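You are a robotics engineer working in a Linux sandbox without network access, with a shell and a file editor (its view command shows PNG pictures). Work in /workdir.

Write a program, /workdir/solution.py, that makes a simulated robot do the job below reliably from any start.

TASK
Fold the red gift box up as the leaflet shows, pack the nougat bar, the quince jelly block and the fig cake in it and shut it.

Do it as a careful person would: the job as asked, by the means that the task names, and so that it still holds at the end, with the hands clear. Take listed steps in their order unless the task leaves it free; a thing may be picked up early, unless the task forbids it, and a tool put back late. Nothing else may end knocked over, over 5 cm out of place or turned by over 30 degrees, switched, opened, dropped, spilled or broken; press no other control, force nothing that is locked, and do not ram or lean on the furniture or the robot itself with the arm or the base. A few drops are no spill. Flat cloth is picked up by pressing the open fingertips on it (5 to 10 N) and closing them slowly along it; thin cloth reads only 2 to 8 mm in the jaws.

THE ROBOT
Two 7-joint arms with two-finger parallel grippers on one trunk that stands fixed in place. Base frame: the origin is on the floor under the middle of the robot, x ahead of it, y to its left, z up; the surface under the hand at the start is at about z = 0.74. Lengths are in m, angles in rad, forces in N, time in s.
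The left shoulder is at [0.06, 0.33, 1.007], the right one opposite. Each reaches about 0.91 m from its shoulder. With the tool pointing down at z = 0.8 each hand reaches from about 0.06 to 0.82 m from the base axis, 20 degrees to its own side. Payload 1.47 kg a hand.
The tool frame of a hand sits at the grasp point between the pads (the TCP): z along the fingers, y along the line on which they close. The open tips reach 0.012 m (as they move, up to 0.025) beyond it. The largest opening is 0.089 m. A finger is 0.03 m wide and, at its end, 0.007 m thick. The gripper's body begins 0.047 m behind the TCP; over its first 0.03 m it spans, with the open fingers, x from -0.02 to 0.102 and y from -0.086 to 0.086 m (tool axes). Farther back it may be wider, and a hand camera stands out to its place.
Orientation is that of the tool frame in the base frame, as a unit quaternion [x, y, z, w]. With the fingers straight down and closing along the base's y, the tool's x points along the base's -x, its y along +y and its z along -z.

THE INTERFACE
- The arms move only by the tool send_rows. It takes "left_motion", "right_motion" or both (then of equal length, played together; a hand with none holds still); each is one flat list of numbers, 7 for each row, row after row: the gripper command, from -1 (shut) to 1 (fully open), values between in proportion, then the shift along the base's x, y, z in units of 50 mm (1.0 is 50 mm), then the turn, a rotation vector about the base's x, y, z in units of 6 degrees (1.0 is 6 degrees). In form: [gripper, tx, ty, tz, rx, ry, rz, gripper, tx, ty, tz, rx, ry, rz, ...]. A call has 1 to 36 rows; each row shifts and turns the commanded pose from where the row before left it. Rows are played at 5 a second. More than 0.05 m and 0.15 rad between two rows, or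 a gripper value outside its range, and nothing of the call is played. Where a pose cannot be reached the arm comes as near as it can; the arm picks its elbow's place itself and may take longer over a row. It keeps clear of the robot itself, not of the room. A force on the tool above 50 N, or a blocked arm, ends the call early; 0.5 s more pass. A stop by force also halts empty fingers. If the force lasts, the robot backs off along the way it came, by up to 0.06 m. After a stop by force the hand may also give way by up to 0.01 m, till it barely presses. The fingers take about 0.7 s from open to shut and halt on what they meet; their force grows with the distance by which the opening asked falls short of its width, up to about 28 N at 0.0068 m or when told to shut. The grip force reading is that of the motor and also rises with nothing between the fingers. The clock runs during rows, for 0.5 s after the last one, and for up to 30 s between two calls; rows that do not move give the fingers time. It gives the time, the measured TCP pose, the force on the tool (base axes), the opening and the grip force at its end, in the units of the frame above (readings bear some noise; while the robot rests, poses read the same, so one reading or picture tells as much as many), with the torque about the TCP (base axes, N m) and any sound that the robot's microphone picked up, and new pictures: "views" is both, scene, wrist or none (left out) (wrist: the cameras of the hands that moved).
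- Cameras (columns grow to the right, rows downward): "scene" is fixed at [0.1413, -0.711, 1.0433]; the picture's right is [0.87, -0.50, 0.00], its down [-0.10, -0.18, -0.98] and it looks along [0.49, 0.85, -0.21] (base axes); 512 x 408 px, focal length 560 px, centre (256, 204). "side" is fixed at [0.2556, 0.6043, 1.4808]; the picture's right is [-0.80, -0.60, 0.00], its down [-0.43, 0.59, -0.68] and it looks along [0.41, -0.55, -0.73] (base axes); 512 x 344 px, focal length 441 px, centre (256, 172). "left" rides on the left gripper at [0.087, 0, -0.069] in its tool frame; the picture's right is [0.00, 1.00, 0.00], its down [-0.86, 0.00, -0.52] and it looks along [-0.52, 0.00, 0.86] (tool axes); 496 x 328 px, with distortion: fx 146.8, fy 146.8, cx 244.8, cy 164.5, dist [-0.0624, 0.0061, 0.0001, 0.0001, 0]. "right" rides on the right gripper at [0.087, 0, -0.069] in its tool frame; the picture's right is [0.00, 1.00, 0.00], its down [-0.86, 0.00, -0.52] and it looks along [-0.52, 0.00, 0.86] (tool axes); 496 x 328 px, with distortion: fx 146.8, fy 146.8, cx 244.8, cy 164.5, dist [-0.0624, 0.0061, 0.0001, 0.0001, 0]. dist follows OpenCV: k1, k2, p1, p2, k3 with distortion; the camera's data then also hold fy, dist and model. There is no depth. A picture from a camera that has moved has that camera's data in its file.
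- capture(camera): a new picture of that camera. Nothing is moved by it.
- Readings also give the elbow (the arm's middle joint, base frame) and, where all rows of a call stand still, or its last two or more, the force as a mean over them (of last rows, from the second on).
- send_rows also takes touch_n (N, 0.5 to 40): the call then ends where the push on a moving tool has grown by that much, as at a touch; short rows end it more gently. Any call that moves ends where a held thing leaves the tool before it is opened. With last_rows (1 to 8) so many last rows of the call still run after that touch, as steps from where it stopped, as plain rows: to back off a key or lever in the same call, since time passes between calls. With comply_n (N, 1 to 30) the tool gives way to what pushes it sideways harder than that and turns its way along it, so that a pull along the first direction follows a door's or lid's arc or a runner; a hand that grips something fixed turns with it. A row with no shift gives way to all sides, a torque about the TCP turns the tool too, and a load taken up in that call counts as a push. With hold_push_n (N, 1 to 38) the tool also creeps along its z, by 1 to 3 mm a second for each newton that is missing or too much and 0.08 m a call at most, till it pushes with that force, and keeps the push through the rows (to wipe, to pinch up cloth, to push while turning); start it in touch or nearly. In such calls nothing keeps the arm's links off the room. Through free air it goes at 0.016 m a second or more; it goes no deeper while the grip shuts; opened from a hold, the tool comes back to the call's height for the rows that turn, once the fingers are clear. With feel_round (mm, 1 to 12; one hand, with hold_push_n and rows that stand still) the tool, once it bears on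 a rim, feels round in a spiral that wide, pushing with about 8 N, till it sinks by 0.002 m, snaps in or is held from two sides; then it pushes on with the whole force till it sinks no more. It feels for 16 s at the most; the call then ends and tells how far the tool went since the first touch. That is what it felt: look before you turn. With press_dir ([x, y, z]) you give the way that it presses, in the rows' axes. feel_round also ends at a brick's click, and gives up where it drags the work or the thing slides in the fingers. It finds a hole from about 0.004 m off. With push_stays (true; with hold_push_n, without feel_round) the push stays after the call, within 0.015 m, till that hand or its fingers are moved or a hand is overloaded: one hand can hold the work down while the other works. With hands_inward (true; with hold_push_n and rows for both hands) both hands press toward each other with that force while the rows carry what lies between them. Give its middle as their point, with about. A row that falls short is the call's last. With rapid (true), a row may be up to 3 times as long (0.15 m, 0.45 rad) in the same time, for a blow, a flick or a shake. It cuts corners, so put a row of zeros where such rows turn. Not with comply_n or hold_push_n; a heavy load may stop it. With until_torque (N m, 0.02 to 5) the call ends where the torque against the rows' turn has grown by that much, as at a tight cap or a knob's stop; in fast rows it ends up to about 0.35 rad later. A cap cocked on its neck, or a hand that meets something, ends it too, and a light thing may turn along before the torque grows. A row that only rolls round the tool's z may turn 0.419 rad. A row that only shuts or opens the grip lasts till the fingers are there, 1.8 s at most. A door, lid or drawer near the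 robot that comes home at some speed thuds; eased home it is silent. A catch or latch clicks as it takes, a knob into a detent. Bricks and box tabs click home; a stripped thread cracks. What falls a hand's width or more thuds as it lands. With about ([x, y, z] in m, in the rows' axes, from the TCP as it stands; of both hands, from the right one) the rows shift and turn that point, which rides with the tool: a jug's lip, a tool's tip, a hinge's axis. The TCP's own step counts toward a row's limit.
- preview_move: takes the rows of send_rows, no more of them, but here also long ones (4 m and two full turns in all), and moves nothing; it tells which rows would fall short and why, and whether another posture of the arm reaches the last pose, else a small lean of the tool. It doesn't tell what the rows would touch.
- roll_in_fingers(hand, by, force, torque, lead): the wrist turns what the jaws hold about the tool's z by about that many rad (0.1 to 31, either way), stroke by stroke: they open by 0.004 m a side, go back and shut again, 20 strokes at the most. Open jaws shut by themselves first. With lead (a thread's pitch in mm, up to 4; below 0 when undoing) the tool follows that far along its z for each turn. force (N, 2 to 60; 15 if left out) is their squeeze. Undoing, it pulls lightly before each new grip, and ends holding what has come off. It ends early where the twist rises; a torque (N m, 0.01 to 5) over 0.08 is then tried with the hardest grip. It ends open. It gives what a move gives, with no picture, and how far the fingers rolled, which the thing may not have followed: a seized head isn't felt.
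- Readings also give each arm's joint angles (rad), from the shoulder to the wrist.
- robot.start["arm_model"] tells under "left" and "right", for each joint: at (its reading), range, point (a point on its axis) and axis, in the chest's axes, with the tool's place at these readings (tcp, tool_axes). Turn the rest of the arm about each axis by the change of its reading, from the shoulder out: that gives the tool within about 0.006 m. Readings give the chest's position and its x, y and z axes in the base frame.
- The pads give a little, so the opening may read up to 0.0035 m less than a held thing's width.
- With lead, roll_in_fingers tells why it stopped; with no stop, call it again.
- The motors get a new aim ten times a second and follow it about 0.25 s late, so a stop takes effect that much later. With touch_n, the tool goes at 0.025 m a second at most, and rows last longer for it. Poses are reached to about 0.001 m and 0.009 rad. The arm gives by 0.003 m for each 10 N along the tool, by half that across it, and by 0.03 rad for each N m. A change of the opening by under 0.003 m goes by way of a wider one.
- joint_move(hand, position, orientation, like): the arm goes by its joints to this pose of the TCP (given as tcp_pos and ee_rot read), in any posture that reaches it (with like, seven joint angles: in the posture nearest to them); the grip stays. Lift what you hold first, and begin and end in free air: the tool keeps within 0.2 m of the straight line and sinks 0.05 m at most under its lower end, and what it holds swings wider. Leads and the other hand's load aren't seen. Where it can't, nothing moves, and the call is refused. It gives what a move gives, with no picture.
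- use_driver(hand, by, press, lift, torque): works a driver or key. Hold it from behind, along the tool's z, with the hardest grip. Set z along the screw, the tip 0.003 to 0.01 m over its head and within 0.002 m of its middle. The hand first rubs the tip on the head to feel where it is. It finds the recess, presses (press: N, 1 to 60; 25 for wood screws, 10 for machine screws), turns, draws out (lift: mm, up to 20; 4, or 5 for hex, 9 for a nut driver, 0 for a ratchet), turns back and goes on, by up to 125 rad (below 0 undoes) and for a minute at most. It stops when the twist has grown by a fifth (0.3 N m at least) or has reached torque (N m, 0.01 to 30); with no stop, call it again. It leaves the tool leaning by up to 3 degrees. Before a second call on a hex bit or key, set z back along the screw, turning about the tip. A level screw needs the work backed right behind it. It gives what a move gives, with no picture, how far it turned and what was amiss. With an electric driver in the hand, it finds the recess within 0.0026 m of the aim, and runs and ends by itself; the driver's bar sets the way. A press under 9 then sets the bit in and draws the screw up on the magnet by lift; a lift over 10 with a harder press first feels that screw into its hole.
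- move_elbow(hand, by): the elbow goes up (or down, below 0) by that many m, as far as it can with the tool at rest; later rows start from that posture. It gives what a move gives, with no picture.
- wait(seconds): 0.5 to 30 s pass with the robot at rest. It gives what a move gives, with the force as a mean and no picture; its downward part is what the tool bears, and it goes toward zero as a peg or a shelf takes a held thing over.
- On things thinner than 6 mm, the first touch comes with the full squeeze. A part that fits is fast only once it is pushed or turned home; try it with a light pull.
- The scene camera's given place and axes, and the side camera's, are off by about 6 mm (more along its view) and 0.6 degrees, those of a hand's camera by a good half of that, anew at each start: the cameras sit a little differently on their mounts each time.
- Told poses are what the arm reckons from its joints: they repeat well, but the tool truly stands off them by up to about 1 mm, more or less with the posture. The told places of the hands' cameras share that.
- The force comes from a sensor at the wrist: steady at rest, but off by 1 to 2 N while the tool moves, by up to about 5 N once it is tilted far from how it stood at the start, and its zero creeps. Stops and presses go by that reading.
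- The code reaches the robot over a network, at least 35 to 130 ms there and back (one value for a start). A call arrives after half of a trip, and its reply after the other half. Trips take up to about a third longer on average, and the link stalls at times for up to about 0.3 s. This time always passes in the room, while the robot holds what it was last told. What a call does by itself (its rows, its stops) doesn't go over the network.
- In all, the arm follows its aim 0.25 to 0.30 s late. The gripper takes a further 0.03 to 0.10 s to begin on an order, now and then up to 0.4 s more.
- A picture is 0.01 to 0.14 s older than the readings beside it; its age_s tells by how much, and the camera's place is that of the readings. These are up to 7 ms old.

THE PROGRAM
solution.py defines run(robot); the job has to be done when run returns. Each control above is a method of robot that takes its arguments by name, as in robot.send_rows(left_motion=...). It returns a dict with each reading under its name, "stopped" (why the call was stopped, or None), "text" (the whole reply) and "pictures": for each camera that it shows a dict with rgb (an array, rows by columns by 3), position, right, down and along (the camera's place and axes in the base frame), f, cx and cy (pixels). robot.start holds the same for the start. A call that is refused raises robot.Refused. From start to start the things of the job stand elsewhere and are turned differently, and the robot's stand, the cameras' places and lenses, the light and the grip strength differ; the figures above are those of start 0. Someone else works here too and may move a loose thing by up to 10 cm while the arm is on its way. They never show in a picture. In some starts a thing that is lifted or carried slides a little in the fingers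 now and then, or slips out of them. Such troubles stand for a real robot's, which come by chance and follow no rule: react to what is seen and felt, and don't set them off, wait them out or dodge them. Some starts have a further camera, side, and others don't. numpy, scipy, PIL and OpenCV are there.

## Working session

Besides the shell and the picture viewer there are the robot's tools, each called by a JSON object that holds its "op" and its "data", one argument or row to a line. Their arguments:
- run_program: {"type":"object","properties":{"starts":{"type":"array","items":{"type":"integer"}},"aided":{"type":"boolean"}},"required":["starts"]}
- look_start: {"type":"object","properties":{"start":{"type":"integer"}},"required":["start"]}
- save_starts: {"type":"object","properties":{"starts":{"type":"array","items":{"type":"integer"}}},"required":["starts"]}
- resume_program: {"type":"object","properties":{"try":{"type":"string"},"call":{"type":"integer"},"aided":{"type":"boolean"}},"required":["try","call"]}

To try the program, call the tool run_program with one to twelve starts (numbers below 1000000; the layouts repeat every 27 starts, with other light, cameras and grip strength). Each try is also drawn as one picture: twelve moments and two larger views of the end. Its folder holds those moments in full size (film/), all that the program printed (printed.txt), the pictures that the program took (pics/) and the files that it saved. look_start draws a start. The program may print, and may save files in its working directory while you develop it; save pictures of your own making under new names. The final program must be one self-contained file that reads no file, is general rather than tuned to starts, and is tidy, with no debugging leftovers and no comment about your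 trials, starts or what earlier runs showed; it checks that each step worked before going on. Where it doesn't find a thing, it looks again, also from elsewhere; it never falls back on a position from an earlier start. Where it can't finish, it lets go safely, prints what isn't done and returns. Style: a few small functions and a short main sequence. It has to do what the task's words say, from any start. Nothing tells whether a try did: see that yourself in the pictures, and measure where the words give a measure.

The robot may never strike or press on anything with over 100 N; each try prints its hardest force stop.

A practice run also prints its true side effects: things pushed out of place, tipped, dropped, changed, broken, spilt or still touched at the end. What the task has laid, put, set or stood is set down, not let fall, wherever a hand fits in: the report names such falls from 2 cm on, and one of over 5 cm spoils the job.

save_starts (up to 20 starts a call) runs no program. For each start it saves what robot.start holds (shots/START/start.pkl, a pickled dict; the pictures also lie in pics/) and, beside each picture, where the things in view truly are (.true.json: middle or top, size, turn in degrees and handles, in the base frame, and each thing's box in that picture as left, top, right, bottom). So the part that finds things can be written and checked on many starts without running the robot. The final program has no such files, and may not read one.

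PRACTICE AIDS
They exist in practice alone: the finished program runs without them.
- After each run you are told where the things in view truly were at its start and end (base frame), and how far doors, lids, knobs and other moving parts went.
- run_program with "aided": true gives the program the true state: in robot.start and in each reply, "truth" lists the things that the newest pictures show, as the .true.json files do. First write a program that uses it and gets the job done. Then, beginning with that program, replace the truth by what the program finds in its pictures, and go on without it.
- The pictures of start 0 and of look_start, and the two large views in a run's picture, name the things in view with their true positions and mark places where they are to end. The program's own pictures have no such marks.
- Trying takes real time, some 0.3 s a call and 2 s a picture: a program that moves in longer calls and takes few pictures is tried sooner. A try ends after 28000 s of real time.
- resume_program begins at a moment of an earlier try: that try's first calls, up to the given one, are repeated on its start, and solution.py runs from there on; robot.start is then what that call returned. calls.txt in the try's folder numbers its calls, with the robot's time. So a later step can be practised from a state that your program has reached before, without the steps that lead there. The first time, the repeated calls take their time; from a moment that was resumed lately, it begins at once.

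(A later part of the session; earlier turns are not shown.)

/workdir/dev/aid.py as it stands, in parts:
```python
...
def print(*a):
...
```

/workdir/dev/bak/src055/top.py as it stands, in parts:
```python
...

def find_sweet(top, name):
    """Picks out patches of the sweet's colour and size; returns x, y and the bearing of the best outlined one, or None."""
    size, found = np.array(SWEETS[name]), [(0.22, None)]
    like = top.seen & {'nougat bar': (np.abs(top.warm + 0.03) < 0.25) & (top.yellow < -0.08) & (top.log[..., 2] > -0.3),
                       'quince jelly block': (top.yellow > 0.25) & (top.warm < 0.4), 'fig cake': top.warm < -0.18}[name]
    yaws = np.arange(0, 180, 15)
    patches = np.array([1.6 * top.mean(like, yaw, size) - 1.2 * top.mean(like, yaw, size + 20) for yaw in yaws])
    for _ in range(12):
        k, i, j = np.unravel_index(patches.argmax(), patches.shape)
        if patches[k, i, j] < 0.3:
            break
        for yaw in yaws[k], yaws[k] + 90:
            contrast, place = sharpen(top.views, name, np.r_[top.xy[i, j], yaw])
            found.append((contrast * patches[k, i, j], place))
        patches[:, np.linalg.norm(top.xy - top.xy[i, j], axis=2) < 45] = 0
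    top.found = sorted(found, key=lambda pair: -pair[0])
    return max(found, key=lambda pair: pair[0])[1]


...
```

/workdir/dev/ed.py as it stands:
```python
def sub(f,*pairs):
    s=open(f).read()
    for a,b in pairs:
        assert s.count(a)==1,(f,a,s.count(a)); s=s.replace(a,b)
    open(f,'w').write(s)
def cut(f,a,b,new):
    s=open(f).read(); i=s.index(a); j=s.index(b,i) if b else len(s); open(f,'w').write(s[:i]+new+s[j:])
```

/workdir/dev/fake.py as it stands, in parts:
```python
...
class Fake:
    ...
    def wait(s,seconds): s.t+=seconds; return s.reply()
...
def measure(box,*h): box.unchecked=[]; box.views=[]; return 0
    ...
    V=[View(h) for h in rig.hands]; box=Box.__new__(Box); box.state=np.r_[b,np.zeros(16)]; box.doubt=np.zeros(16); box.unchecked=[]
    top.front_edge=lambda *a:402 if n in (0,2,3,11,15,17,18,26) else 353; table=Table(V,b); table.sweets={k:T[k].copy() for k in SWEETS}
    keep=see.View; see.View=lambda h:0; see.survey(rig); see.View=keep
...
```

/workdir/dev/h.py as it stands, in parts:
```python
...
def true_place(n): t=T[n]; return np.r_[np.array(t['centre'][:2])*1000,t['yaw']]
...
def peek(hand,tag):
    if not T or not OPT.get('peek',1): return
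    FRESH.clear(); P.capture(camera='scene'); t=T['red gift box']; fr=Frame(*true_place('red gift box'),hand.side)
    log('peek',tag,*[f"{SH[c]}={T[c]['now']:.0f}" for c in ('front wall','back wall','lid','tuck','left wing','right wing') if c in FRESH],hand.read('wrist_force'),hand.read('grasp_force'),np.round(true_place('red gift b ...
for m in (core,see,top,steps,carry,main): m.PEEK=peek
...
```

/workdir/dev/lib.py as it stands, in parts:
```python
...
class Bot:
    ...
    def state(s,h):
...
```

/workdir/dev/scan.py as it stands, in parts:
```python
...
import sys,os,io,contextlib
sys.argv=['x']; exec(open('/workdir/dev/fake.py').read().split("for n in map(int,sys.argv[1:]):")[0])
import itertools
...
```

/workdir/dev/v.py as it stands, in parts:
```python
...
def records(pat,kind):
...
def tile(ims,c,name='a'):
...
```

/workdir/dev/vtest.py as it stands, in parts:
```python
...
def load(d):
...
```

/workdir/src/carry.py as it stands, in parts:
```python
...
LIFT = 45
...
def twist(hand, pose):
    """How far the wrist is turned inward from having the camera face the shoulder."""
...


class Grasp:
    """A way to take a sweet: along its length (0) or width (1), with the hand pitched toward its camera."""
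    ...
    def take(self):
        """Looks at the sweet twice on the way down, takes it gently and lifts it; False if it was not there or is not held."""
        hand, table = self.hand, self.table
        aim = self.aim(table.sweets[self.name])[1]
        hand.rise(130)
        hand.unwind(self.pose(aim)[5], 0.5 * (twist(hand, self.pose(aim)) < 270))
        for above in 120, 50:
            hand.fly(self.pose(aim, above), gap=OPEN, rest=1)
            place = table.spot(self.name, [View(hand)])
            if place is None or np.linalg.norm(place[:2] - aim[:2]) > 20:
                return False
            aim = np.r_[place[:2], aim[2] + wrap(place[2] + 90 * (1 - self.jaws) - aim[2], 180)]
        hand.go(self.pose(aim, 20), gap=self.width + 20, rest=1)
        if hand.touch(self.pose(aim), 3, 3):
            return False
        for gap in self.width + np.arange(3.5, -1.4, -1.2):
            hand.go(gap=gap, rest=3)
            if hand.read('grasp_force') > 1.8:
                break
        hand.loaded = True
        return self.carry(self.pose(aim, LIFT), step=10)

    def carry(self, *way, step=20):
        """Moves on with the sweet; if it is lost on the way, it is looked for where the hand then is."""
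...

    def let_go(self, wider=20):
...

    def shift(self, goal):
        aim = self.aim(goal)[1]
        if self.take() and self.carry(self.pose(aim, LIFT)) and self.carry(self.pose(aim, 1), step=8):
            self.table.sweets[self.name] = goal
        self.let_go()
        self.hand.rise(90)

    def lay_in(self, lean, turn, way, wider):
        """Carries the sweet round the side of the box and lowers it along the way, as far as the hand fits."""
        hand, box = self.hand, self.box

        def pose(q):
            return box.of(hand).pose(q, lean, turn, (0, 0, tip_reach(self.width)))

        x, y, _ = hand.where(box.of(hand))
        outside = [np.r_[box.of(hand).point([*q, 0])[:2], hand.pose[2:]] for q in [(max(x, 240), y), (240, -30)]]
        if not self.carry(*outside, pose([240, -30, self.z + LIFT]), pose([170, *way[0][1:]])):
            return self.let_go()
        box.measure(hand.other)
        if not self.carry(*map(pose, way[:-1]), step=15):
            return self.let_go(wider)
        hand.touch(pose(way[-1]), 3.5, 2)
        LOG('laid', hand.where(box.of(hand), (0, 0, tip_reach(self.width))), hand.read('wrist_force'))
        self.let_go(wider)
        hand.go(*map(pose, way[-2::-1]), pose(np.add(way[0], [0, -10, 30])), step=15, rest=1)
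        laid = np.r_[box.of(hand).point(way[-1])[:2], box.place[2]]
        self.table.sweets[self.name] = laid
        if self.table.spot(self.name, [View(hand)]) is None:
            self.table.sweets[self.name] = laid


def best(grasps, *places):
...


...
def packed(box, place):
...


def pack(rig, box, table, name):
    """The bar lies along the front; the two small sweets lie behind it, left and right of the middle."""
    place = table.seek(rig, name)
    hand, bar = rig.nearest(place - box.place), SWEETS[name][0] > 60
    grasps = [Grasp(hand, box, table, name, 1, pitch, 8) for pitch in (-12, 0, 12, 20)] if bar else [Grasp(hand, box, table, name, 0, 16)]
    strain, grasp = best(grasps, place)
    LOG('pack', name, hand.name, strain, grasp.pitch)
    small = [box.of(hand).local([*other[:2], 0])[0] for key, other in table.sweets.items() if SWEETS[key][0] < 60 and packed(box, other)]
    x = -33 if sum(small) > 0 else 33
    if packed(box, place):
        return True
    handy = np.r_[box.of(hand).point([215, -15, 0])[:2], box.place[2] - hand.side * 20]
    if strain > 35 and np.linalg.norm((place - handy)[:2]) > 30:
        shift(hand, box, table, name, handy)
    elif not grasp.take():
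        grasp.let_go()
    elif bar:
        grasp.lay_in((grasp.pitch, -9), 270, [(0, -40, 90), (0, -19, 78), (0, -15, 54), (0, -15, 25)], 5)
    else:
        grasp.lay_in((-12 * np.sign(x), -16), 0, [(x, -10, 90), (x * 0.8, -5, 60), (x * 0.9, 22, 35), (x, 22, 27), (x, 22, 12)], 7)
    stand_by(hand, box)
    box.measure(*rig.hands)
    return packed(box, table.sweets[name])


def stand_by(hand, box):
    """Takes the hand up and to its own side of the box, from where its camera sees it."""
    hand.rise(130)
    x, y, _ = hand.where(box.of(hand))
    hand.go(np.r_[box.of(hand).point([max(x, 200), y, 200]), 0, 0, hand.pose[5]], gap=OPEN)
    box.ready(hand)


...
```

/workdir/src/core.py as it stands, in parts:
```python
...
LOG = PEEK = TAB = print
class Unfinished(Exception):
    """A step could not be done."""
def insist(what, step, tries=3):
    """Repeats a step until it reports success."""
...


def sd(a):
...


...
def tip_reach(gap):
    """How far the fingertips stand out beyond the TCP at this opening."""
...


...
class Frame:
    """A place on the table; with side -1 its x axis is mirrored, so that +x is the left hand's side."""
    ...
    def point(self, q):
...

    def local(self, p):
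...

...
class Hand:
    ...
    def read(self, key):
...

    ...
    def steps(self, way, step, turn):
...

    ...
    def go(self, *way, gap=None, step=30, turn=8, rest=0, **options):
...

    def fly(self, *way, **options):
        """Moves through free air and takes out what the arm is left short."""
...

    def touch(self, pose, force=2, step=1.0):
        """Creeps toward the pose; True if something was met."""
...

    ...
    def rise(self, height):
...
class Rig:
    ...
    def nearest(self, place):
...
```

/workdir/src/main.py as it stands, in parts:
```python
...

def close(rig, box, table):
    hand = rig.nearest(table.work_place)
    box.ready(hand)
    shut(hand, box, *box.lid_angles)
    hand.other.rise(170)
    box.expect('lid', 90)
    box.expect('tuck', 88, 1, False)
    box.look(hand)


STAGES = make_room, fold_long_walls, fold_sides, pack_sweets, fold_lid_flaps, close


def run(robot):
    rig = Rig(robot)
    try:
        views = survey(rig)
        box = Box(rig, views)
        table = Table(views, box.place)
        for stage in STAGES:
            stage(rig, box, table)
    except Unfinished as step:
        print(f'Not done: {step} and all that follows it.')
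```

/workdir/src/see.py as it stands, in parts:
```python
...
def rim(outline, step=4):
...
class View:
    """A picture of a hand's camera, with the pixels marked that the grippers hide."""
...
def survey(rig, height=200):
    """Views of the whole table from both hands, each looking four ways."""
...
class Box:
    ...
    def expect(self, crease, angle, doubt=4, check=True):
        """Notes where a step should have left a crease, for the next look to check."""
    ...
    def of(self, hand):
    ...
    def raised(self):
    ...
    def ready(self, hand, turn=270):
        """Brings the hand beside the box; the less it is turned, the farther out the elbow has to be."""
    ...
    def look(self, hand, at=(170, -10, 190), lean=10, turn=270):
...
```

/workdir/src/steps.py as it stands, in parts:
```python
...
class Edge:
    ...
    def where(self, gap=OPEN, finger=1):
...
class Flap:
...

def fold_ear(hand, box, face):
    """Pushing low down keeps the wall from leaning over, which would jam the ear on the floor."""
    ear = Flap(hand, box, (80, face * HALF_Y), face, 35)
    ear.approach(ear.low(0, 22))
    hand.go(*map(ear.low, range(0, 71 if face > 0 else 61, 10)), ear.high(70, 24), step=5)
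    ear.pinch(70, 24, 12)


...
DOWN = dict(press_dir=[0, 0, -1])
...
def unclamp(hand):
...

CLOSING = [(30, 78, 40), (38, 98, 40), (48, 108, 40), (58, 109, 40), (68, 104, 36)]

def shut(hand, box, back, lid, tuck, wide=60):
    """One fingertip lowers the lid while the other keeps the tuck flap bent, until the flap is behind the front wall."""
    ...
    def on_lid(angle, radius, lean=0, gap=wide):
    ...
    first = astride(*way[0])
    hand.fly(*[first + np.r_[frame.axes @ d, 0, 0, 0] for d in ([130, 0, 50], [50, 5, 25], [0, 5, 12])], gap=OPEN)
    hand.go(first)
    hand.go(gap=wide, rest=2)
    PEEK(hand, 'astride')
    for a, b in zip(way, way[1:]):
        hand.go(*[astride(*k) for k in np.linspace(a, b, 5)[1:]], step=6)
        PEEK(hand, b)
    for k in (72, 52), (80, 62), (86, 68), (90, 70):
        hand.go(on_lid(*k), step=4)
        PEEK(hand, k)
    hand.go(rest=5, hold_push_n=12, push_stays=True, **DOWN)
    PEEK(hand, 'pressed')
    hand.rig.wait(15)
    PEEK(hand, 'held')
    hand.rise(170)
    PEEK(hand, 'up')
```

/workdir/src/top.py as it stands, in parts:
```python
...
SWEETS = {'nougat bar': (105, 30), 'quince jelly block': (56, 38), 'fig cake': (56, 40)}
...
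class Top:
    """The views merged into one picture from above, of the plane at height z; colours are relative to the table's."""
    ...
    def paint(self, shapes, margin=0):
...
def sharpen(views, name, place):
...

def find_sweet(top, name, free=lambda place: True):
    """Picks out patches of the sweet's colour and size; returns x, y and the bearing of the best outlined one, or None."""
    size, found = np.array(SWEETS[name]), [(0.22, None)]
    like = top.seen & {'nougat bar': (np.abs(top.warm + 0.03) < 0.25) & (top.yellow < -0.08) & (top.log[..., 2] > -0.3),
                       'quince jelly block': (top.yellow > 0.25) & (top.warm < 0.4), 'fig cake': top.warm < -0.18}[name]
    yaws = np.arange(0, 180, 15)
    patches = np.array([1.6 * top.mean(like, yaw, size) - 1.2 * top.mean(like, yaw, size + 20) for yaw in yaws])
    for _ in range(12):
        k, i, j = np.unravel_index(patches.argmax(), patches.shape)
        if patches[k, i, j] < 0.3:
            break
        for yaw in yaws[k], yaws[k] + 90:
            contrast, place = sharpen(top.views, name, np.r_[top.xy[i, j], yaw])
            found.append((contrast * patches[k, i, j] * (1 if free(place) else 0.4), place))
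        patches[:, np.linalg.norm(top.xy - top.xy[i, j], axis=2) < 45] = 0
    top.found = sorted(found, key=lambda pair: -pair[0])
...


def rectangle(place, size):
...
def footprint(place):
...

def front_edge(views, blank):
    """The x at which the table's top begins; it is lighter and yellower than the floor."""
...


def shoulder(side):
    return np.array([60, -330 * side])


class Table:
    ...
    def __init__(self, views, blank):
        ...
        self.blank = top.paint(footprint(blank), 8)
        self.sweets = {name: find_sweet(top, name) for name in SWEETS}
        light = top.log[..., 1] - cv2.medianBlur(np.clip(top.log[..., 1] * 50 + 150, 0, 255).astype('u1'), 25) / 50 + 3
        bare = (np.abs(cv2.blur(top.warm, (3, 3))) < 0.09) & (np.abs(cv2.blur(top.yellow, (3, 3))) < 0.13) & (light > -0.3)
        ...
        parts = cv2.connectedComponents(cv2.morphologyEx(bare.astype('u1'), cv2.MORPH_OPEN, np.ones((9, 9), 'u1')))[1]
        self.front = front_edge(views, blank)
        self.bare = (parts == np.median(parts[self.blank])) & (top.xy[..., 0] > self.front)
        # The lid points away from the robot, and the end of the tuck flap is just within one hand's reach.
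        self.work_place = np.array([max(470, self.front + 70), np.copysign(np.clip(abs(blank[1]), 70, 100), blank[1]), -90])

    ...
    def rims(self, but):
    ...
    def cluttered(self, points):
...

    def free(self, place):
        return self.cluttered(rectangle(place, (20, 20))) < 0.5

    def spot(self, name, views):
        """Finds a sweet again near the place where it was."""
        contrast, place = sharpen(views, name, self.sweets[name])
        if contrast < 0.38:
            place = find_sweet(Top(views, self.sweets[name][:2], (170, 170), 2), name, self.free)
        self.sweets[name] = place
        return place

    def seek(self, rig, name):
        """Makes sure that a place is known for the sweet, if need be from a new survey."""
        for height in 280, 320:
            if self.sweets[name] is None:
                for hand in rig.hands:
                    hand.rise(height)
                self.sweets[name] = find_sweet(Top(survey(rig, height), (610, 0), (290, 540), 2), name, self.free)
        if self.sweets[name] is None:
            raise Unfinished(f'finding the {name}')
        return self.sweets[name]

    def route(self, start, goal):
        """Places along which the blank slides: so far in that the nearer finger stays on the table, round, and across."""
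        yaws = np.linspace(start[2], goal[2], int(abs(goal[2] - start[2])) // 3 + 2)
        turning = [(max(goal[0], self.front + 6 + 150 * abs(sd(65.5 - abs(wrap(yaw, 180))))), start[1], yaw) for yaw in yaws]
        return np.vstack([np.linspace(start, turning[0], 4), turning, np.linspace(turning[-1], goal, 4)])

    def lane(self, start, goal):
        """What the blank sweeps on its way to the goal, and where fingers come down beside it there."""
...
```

```bash
cd /workdir; python3 - <<'E'
import sys; sys.path.insert(0,'dev')
from ed import *
cut('src/top.py','def front_edge(','def shoulder','''def table_edge(views, blank, axis, middle, half):
    """The x or y at which the table's top begins; it is lighter and yellower than what lies round it."""
    top = Top(views, middle, half, 2, 0)
    tone, covered, places = (np.moveaxis(a, axis, 0) for a in (top.log @ [1, 2, -1], top.paint(footprint(blank), 10), top.xy[..., axis]))
    return places[3 + np.ma.median(np.ma.array(tone[6:] - tone[:-6], mask=covered[3:-3]), 1).argmax(), 0]


''')
sub('src/top.py',("self.front = front_edge(views, blank)","self.front = table_edge(views, blank, 0, (390, blank[1]), (90, 280))\n        right = table_edge(views, blank, 1, (580, -330), (160, 110))"),
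("np.copysign(np.clip(abs(blank[1]), 70, 100), blank[1]), -90])","np.clip(blank[1], 70, 100) if right > -335 else -70, -90])"))
E
cat > dev/ftest.py <<'E'
from v import *
S=list(records('05','survey'))+(list(pickle.load(open('/tmp/S046.pkl','rb'))) if glob.glob('/tmp/S046.pkl') else [])
ims=[]
for d,_,V,T in S:
    blank=T['red gift box']; s=int(d.split('start')[1])%27
    print(d,s,round(table_edge(V, blank, 0, (390, blank[1]), (90, 280))),round(table_edge(V, blank, 1, (580, -330), (160, 110))),end=' | ')
    top=Top(V,(580,-330),(160,110),2,0)
    ims.append(np.clip(np.exp(top.log)*[200,150,90],0,255).astype('u1')[::-1,::-1,::-1])
tile(ims,8)
E
python3 dev/ftest.py
```

```text
050_start9 9 352 -254 | 051_start0 0 402 -252 | 051_start1 1 356 -304 | 051_start2 2 400 -354 | 051_start4 4 352 -254 | 055_start27 0 400 -252 | 055_start28 1 352 -304 | 055_start29 2 400 -352 | 055_start31 4 352 -254 | 059_start108 0 402 -256 | 059_start110 2 400 -354 | 059_start114 6 350 -304 | 059_start120 12 352 -302 | 046_start1 1 354 -304 | 046_start10 10 356 -302 | 046_start2 2 400 -354 | 046_start4 4 352 -254 | 046_start8 8 350 -302 | 046_start9 9 352 -254 | /workdir/src/top.py:27: RuntimeWarning: overflow encountered in multiply
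  return cv2.distanceTransform(mask, cv2.DIST_L2, 5) * self.step <= margin
```

View /workdir/view/a.png

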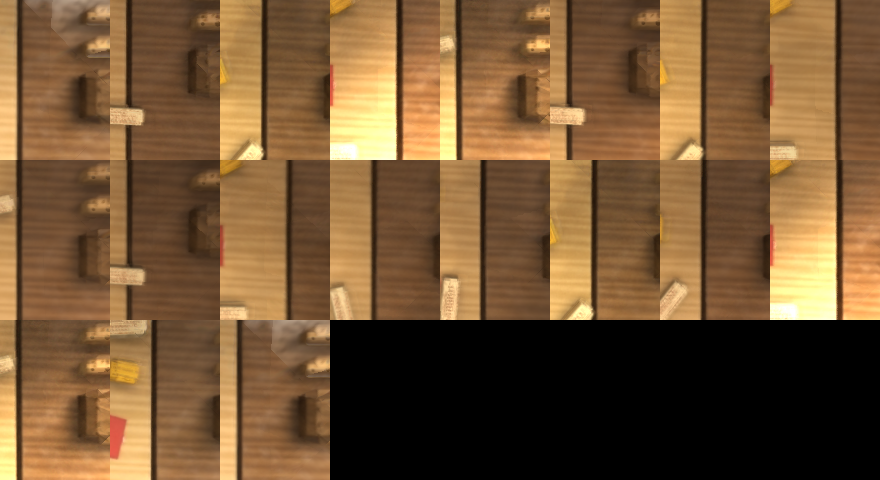

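```bash
cd /workdir; cat > dev/brief.py <<'E'
import sys,re,glob
# compact digest of a run's log
for f in sorted(glob.glob(f'/workdir/runs/{sys.argv[1]}*/log.txt')):
    print('####',f.split('/')[-2]); out=[]; worst=0; low=1; on=len(sys.argv)<3
    for l in open(f):
        l=l.rstrip()
        if len(sys.argv)>2 and l.split('== ')[-1].startswith(sys.argv[2]): on=True
        if len(sys.argv)>3 and l.split('== ')[-1].startswith(sys.argv[3]): break
        if not on: continue
        m=re.match(r'\[(\d+)\] (l|r|lr) (\[.*?\]) err \[(.*?)\] (\S+)(.*)',l)
        if m:
            e=[abs(float(x)) for x in m[4].split(',')]; rest=re.sub(r' (rfe|rbe|lfe|lbe)=(-?\d|-\d\d|8[5-9]|9\d)\b(\([-0-9]+\))?| (rwt|lwt|riw|liw|row|low|front|back|rwing|lwing)=(8[3-9]|9[0-7])\b(\((8[3-9]|9[0-7])\))?| lid=-?\d\b(\(-?\d\))?','',m[6]).strip()
            if max(e)>2.6 or float(m[5])<.65: out.append(f'[{m[1]}] {m[3]} ERR {m[4]} {m[5]} {rest}')
            elif rest: out.append(f'[{m[1]}] {rest}')
            continue
        m=re.match(r'\[(\d+)\] spot (\w+) (\[.*?\]) (.*)',l)
        if m and m[4].startswith('[') and max(abs(float(x)) for x in m[4].strip('[]').split(','))<3: continue
        m=re.match(r'\[(\d+)\] (pinched|press\S+) \[\S+ (\S+), .*? tab \[(\S+), (\S+)\] .* g (\S+)',l)
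        if m: out.append(f'{m[2]}:{m[3]}/{m[4]}'); continue
        if re.match(r'\[\d+\] (pinch 1\d|felt|front |tuck grip 2|survey)',l) or 'left the tool' in l and len(sys.argv)<3: continue
        out.append(re.sub(r'\.0\b','',l)[:150])
    print(' | '.join(out))
E
python3 dev/brief.py 059 make pack
```

```text
#### 059_start108
[14] == make_room 16.8 | [48] == fold_long_walls 80.4 | [75] tuck=18 | [87] front=21 | [106] (82) | [113] back=13 tuck=21 | [117] peek swung front=87 back=129 lid=9 tuck=23 lwing=0 rwing=0 [0.7, 0, 0.4] 0.7 [475, 85, -89] 0 | [127] [475, 86, -89] ERR 0.9, -0.7, 0.2 0.64  | [128] == fold_sides 272.8 | [155] pinch 9.9 1.1 [-0.4, 0.6, 0.1] | [160] [461, 87, -91] ERR 0.2, 5.0, -0.1 0.72 tuck=18 | [235] riw=19 | pinched:69.5/77.0 | [259] HEARD click | press8:80.0/76.9 | press11.5:83.2/75.7 | [298] liw=20 | pinched:69.8/77.0 | [322] HEARD click | press8:91.2/77.0 | press11.5:90.5/75.7
#### 059_start110
[14] == make_room 16.5 | [49] == fold_long_walls 80.3 | [76] tuck=19 | [88] front=21 | [111] back=13 tuck=22 | [115] peek swung front=84 back=128 lid=9 tuck=24 lwing=0 rwing=0 [0.6, 0.4, 0.3] 0 [470, -67, -89] 0 | [126] == fold_sides 270.7 | [157] tuck=19 | [232] liw=20 | pinched:69.3/76.9 | [255] HEARD click | press8:82.2/76.3 | press11.5:85.8/75.8 | [293] riw=20 | pinched:69.7/76.9 | [317] HEARD click | press8:82.1/76.2 | press11.5:84.8/75.7
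#### 059_start114
[14] == make_room 17.8 | [48] == fold_long_walls 81.1 | [74] tuck=17 | [100] front=21 | [125] back=13 tuck=21 | [129] peek swung front=86 back=128 lid=9 tuck=23 lwing=0 rwing=0 [-0.2, 0.5, 0.4] 0.5 [472, 67, -91] 0 | [140] == fold_sides 298.4 | [183] tuck=18 | [217] tuck=21 | [246] riw=20 | pinched:69.3/77.0 | [270] HEARD click | press8:80.1/77.0 | press11.5:83.7/75.7 | [309] liw=18 | pinched:69.1/76.9 | [332] HEARD click | press8:80.0/76.9 | press11.5:82.4/75.7
#### 059_start120
[14] == make_room 17.4 | [68] == fold_long_walls 109 | [95] tuck=14 | [107] front=21 | [132] back=14 | [137] peek swung front=87 back=129 lid=8 tuck=21 lwing=0 rwing=0 [0.6, -0.7, 0.6] 0.9 [470, -67, -89] 0 | [147] [469, -66, -89] ERR 2.3, -0.4, -0.7 0.62 tuck=17 | [148] == fold_sides 302.4 | [223] [457, -71, -91] ERR 0.1, 3.3, 0.2 0.79  | [252] liw=21 | pinched:70.8/76.9 | [276] HEARD click | press8:81.5/76.8 | press11.5:84.2/75.7 | [315] riw=20 | pinched:69.8/76.9 | [339] STOP stopped in row 5 (right hand): the held thing left the tool; the commanded pose is now the measured one [-1.2, 2.6, 15.6] [-1.9, -3.9, 2.1] | [339] HEARD click | press8:84.1/76.9 | press11.5:86.2/75.8
```

```bash
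cd /workdir
python3 - <<'E'
import sys; sys.path.insert(0,'dev')
from ed import *
sub('src/top.py',
("cv2.distanceTransform(mask, cv2.DIST_L2, 5) * self.step <= margin","cv2.distanceTransform(mask, cv2.DIST_L2, 5) <= margin / self.step"),
("def find_sweet(top, name, free=lambda place: True):","def find_sweet(top, name):"),
(" * (1 if free(place) else 0.4), place))",", place))"),
("        self.sweets = {name: find_sweet(top, name) for name in SWEETS}\n","        self.sweets, self.lost = {name: find_sweet(top, name) for name in SWEETS}, set()\n"))
cut('src/top.py','    def free(self, place):','    def route(','''    def spot(self, name, views):
        """Finds a sweet again near its last place. A faint outline, as under glare, counts if it is just where it was."""
        last = self.sweets[name]
        contrast, place = sharpen(views, name, last)
        if contrast < (0.17 if np.linalg.norm((place - last) * [1, 1, 0.7]) < 5 else 0.38):
            place = find_sweet(Top(views, last[:2], (170, 170), 2), name)
        if place is not None:
            self.sweets[name] = place
        return place

    def seek(self, rig, name):
        """Makes sure that a place is known for the sweet, if need be from new surveys."""
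        last = self.sweets[name]
        if last is not None and name not in self.lost:
            return last
        for height, near in (280, last is not None), (320, False):
            for hand in rig.hands:
                hand.rise(height)
            area = (last[:2], (200, 200)) if near else ((610, 0), (290, 480))
            self.sweets[name] = find_sweet(Top(survey(rig, height), *area, 2), name)
            if self.sweets[name] is not None:
                self.lost.discard(name)
                return self.sweets[name]
        raise Unfinished(f'finding the {name}')

''')
sub('src/carry.py',
('''            if place is None or np.linalg.norm(place[:2] - aim[:2]) > 20:
                return False
''','''            if place is None:
                table.lost.add(self.name)
            if place is None or np.linalg.norm(place[:2] - aim[:2]) > 20:
                return False
'''),
('''    def shift(self, goal):
        aim = self.aim(goal)[1]
        if self.take() and self.carry(self.pose(aim, LIFT)) and self.carry(self.pose(aim, 1), step=8):
''','''    def carry_round(self, end):
        """Carries the sweet to the pose; if the box's lid stands, by a way that leaves the hand room to turn."""
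        frame = self.box.of(self.hand)

        def beside(pose):
            x, y, _ = frame.local(pose[:3])
            return np.r_[frame.point([max(x, 250), y, 0])[:2], pose[2:]]

        return self.carry(*([beside(self.hand.pose), beside(end)] if len(self.box.raised()) else []), end)

    def shift(self, goal):
        aim = self.aim(goal)[1]
        if self.take() and self.carry_round(self.pose(aim, LIFT)) and self.carry(self.pose(aim, 1), step=8):
'''),
('''        x, y, _ = hand.where(box.of(hand))
        outside = [np.r_[box.of(hand).point([*q, 0])[:2], hand.pose[2:]] for q in [(max(x, 240), y), (240, -30)]]
        if not self.carry(*outside, pose([240, -30, self.z + LIFT]), pose([170, *way[0][1:]])):
''','''        if not (self.carry_round(pose([250, -10, self.z + LIFT])) and self.carry(pose([170, *way[0][1:]]))):
'''),
("hand.touch(pose(way[-1]), 3.5, 2)","hand.touch(pose(way[-1]), 4.5, 2)"),
('''        laid = np.r_[box.of(hand).point(way[-1])[:2], box.place[2]]
        self.table.sweets[self.name] = laid
        if self.table.spot(self.name, [View(hand)]) is None:
            self.table.sweets[self.name] = laid
''','''        self.table.sweets[self.name] = np.r_[box.of(hand).point(way[-1])[:2], box.place[2]]
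        self.table.spot(self.name, [View(hand)])
'''))
cut('src/carry.py','def pack(','def stand_by','''def handy_place(grasps, frame, table, name):
    """A free place beside the box from which the sweet is easily taken for packing."""
    def cost(place):
        others = np.linalg.norm(table.rims(name) - place[:2], axis=1).min(initial=99)
        return best(grasps, place)[0] + 1000 * table.cluttered(rim(rectangle(place, np.add(SWEETS[name], 30)))[:, :2]) + 10 * max(60 - others, 0)

    return min((np.r_[frame.point([x, y, 0])[:2], yaw] for x in (200, 240) for y in range(-20, 200, 50) for yaw in range(0, 180, 30)), key=cost)


def pack(rig, box, table, name):
    """The bar lies along the front; the two small sweets lie behind it, left and right of the middle."""
    place = table.seek(rig, name)
    if packed(box, place):
        return True
    hand, bar = rig.nearest(place - box.place), SWEETS[name][0] > 60
    grasps = [Grasp(hand, box, table, name, 1, pitch, 8) for pitch in (-12, 0, 12, 20)] if bar else [Grasp(hand, box, table, name, 0, 16)]
    strain, grasp = best(grasps, place)
    LOG('pack', name, hand.name, strain, grasp.pitch)
    handy = handy_place(grasps, box.of(hand), table, name) if strain > 38 else place
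    small = [box.of(hand).local([*other[:2], 0])[0] for key, other in table.sweets.items() if SWEETS[key][0] < 60 and packed(box, other)]
    x = -35 * np.sign(small[0]) if small else 30
    if best(grasps, handy)[0] < strain - 5:
        shift(hand, box, table, name, handy)
    elif not grasp.take():
        grasp.let_go()
    elif bar:
        grasp.lay_in((grasp.pitch, -5), 270, [(0, -40, 95), (0, -20, 78), (0, -16, 54), (0, -16, 42), (0, -16, 30)], 5)
    else:
        grasp.lay_in((-12 * np.sign(x), -16), 0, [(x, -10, 100), (x * 0.8, -5, 60), (x * 0.9, 23, 38), (x, 23, 30), (x, 23, 21 if small else 13)], 6)
    stand_by(hand, box)
    box.measure(*rig.hands)
    return name not in table.lost and packed(box, table.sweets[name])


''')
sub('src/steps.py',
("CLOSING = [(30, 78, 40), (38, 98, 40), (48, 108, 40), (58, 109, 40), (68, 104, 36)]","CLOSING = [(30, 78, 40), (38, 98, 40), (48, 111, 40), (58, 113, 40), (68, 105, 35)]"))
cut('src/steps.py','    for k in (72, 52), (80, 62), (86, 68), (90, 70):','','''    hand.go(on_lid(72, 52), on_lid(76, 56), step=4)
    PEEK(hand, 76)
    hand.other.rise(170)
    PEEK(hand, 'free')
    hand.go(on_lid(82, 56), on_lid(88, 56), step=4)
    PEEK(hand, 88)
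    hand.rise(170)
    PEEK(hand, 'up')


def press_lid(hand, box):
    """Presses the lid home; True if it then lies level with the walls."""
    frame = box.of(hand)

    def pose(z):
        return frame.pose([0, -22, z], turn=270)

    hand.fly(pose(160), pose(72 + 67 * sd(max(90 - box['lid'], 0)) + 8), gap=0)
    hand.touch(pose(62), 4, 2)
    hand.go(rest=5, hold_push_n=10, push_stays=True, **DOWN)
    hand.rig.wait(8)
    height = hand.where(frame)[2]
    PEEK(hand, height)
    hand.rise(170)
    return height < 68.5
''')
cut('src/main.py','def close(','STAGES','''def close(rig, box, table):
    def pressed():
        level = press_lid(hand, box)
        box.expect('lid', 90)
        box.look(hand)
        return level and box['lid'] > 80

    hand = rig.nearest(table.work_place)
    box.ready(hand)
    shut(hand, box, *box.lid_angles)
    box.expect('lid', 86)
    box.expect('tuck', 90, 1, False)
    box.look(hand)
    insist('shutting the lid', pressed)


''')
sub('src/main.py',('''        fold_ear(hand, box, face)
        box.expect(ear, 93)
        box.look(hand, (170, 0, 120), 60, 90)
''','''        place = box.place
        fold_ear(hand, box, face)
        box.expect(ear, 93)
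        box.look(hand, (170, 0, 120), 60, 90)
        box.state[:3] = (box.place + place) / 2
'''),
('''    except Unfinished as step:
        print(f'Not done: {step} and all that follows it.')''','''    except (Unfinished, robot.Refused) as step:
        for hand in rig.hands:
            unclamp(hand)
        print(f'Not done: {step}, and all that follows it.')'''))
sub('dev/fake.py',("top.front_edge=lambda *a:402 if n in (0,2,3,11,15,17,18,26) else 353;","top.table_edge=lambda v,b,axis,*a:(402 if n in (0,2,3,11,15,17,18,26) else 353) if axis==0 else -404 if n in (3,5,13) else -354 if n in (2,15,11,17,19) else -254 if n in (0,4,24,9,21,25) else -304;"))
E
python3 dev/fake.py $(seq 0 26) 2>&1 | cut -c1-200
```

```text
0 [572  85 -66] 1026 439 {'back_raised': 704, 'fold_back': 704} 402 nr1 qr5 fl39 fl5
1 [476  35 149] 1034 443 {'back_raised': 708, 'fold_back': 707} 353 nr0 qr5 fl7
2 [569 -12 -90] 1022 439 {'pry': 701, 'back_raised': 709, 'fold_back': 709, 'take': 711, 'carry': 701} 402 nr2 qr45 qr5 fl36
3 [597 -48 -81] 965 407 {'pry': 701, 'back_raised': 709, 'fold_back': 709} 402 nr0 qr5 fl25
4 [561 -11  18] 1019 432 {'back_raised': 708, 'fold_back': 707} 353 nr7 qr12 fl8
   r lay_in/carry 0.2 0.8 0.9 1.7 -0.8 1.2 3.0  j7:0.10
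   r pack/lay_in 0.2 0.8 0.9 1.7 -0.8 1.2 3.0  j7:0.09
   r lay_in/let_go 0.2 0.8 0.9 1.7 -0.8 1.2 3.0  j7:0.09
   r pack/lay_in 0.1 0.6 1.0 1.7 -0.7 1.3 2.9  j7:0.10
5 [457 -36 -57] 1014 432 {'back_raised': 708, 'fold_back': 707} 353 nr1 qr5 fl5
6 [ 484   46 -106] 1023 439 {'back_raised': 708, 'fold_back': 707} 353 nr2 qr42 qr5 fl5
7 [448  30 -84] 961 406 {'back_raised': 708, 'fold_back': 707} 353 nr0 qr5 fl5
8 [ 547  -36 -103] 1011 432 {'back_raised': 708, 'fold_back': 707} 353 nr5 qr8 fl5
9 [486  82 -84] 989 421 {'back_raised': 703, 'fold_back': 703} 353 nr2 qr30 fl5
   l pack/stand_by 0.0 0.0 0.0 1.9 -0.0 1.2 -2.6  j7:0.04
10 [627  58  64] 1017 431 {'back_raised': 708, 'fold_back': 707} 353 nr2 qr5 fl5
11 [564  -2 -59] 1020 439 {'pry': 701, 'back_raised': 709, 'fold_back': 709} 402 nr0 qr82 qr5 fl7
12 [480  -4 -78] 1006 432 {'back_raised': 708, 'fold_back': 707} 353 nr2 qr5 fl5
13 [523 -70 -75] 963 406 {'back_raised': 708, 'fold_back': 707} 353 nr0 qr5 fl5
14 [ 452  -33 -106] 984 420 {'back_raised': 708, 'fold_back': 707} 353 nr2 qr5 fl5
15 [582 -81 -60] 965 406 {'pry': 701, 'back_raised': 709, 'fold_back': 709} 402 nr3 qr20 fl5
16 [520  89 -84] 966 407 {'back_raised': 701, 'fold_back': 701} 353 nr0 qr15 fl14
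17 [582  35 -68] 1012 432 {'pry': 701, 'back_raised': 709, 'fold_back': 709} 402 nr9 qr5 fl5
18 [598 -19 -91] 991 420 {'pry': 701, 'back_raised': 709, 'fold_back': 709} 402 nr4 qr17 fl34
19 [542   4 -87] 984 419 {'back_raised': 708, 'fold_back': 707} 353 nr5 qr9 fl5
20 [490  13 -80] 995 426 {'back_raised': 708, 'fold_back': 707} 353 nr1 qr5 fl70 fl5
21 [539  74 -93] 964 407 {'back_raised': 706, 'fold_back': 706} 353 nr2 qr5 fl9
22 [483  34 -79] 1007 432 {'back_raised': 708, 'fold_back': 707} 353 nr1 qr7 fl5
23 [ 526  -19 -110] 989 420 {'back_raised': 708, 'fold_back': 707} 353 nr1 qr18 fl5
24 [494  76 -73] 963 406 {'back_raised': 706, 'fold_back': 705} 353 nr4 qr8 fl5
25 [537 136 -87] 973 409 {} 353 nr5 qr6 fl6
   r lay_in/carry 0.3 0.8 0.9 1.6 -0.8 1.2 3.0  j7:0.09
   r pack/lay_in 0.3 0.8 0.8 1.6 -0.8 1.2 3.0  j7:0.08
   r lay_in/let_go 0.3 0.8 0.8 1.6 -0.8 1.2 3.0  j7:0.08
   r pack/lay_in 0.2 0.7 1.0 1.6 -0.7 1.4 3.0  j7:0.09
26 [581  16 -76] 1011 433 {'pry': 701, 'back_raised': 709, 'fold_back': 709} 402 nr10 qr8 fl28
   l pack/stand_by -0.1 0.0 0.2 1.9 -0.0 1.2 -2.6  j7:0.04
```

```bash
cd /workdir; python3 - <<'E'
import sys; sys.path.insert(0,'dev')
from ed import *
sub('src/carry.py',("0.5 * (twist(hand, self.pose(aim)) < 270))","0.5 * (twist(hand, self.pose(aim)) < (170 if self.jaws else 270)))"))
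sub('dev/h.py',("hand.read('grasp_force'),np.round(true_place('red gift box')),t['tilt'])","hand.read('grasp_force'),np.round(true_place('red gift box')),t['tilt'],'holder',np.round(hand.other.where(Frame(*true_place('red gift box'),-hand.side),(0,10,tip_reach(20)))))"))
E
python3 dev/fake.py $(seq 0 26) 2>&1 | cut -c1-200 | grep -B1 "^  " ; rm -rf dev/bak/src060; cp -r src dev/bak/src060
```

```text
9 [486  82 -84] 983 419 {'back_raised': 703, 'fold_back': 703} 353 nr2 qr30 fl5
   l pack/stand_by 0.0 0.0 0.0 1.9 -0.0 1.2 -2.6  j7:0.04
--
26 [581  16 -76] 1005 431 {'pry': 701, 'back_raised': 709, 'fold_back': 709} 402 nr10 qr8 fl28
   l pack/stand_by -0.1 0.0 0.2 1.9 -0.0 1.2 -2.6  j7:0.04
```

```bash
cd /workdir; cat solution.py; wc -l src/*.py; ls
```

```text
import sys; sys.path.insert(0,'/workdir/dev')
from h import *
def run(robot): play(robot)
  201 src/carry.py
  230 src/core.py
  220 src/main.py
  281 src/see.py
  375 src/steps.py
  182 src/top.py
 1489 total
dev
pics
runs
shots
solution.py
src
start0
tools
view
```

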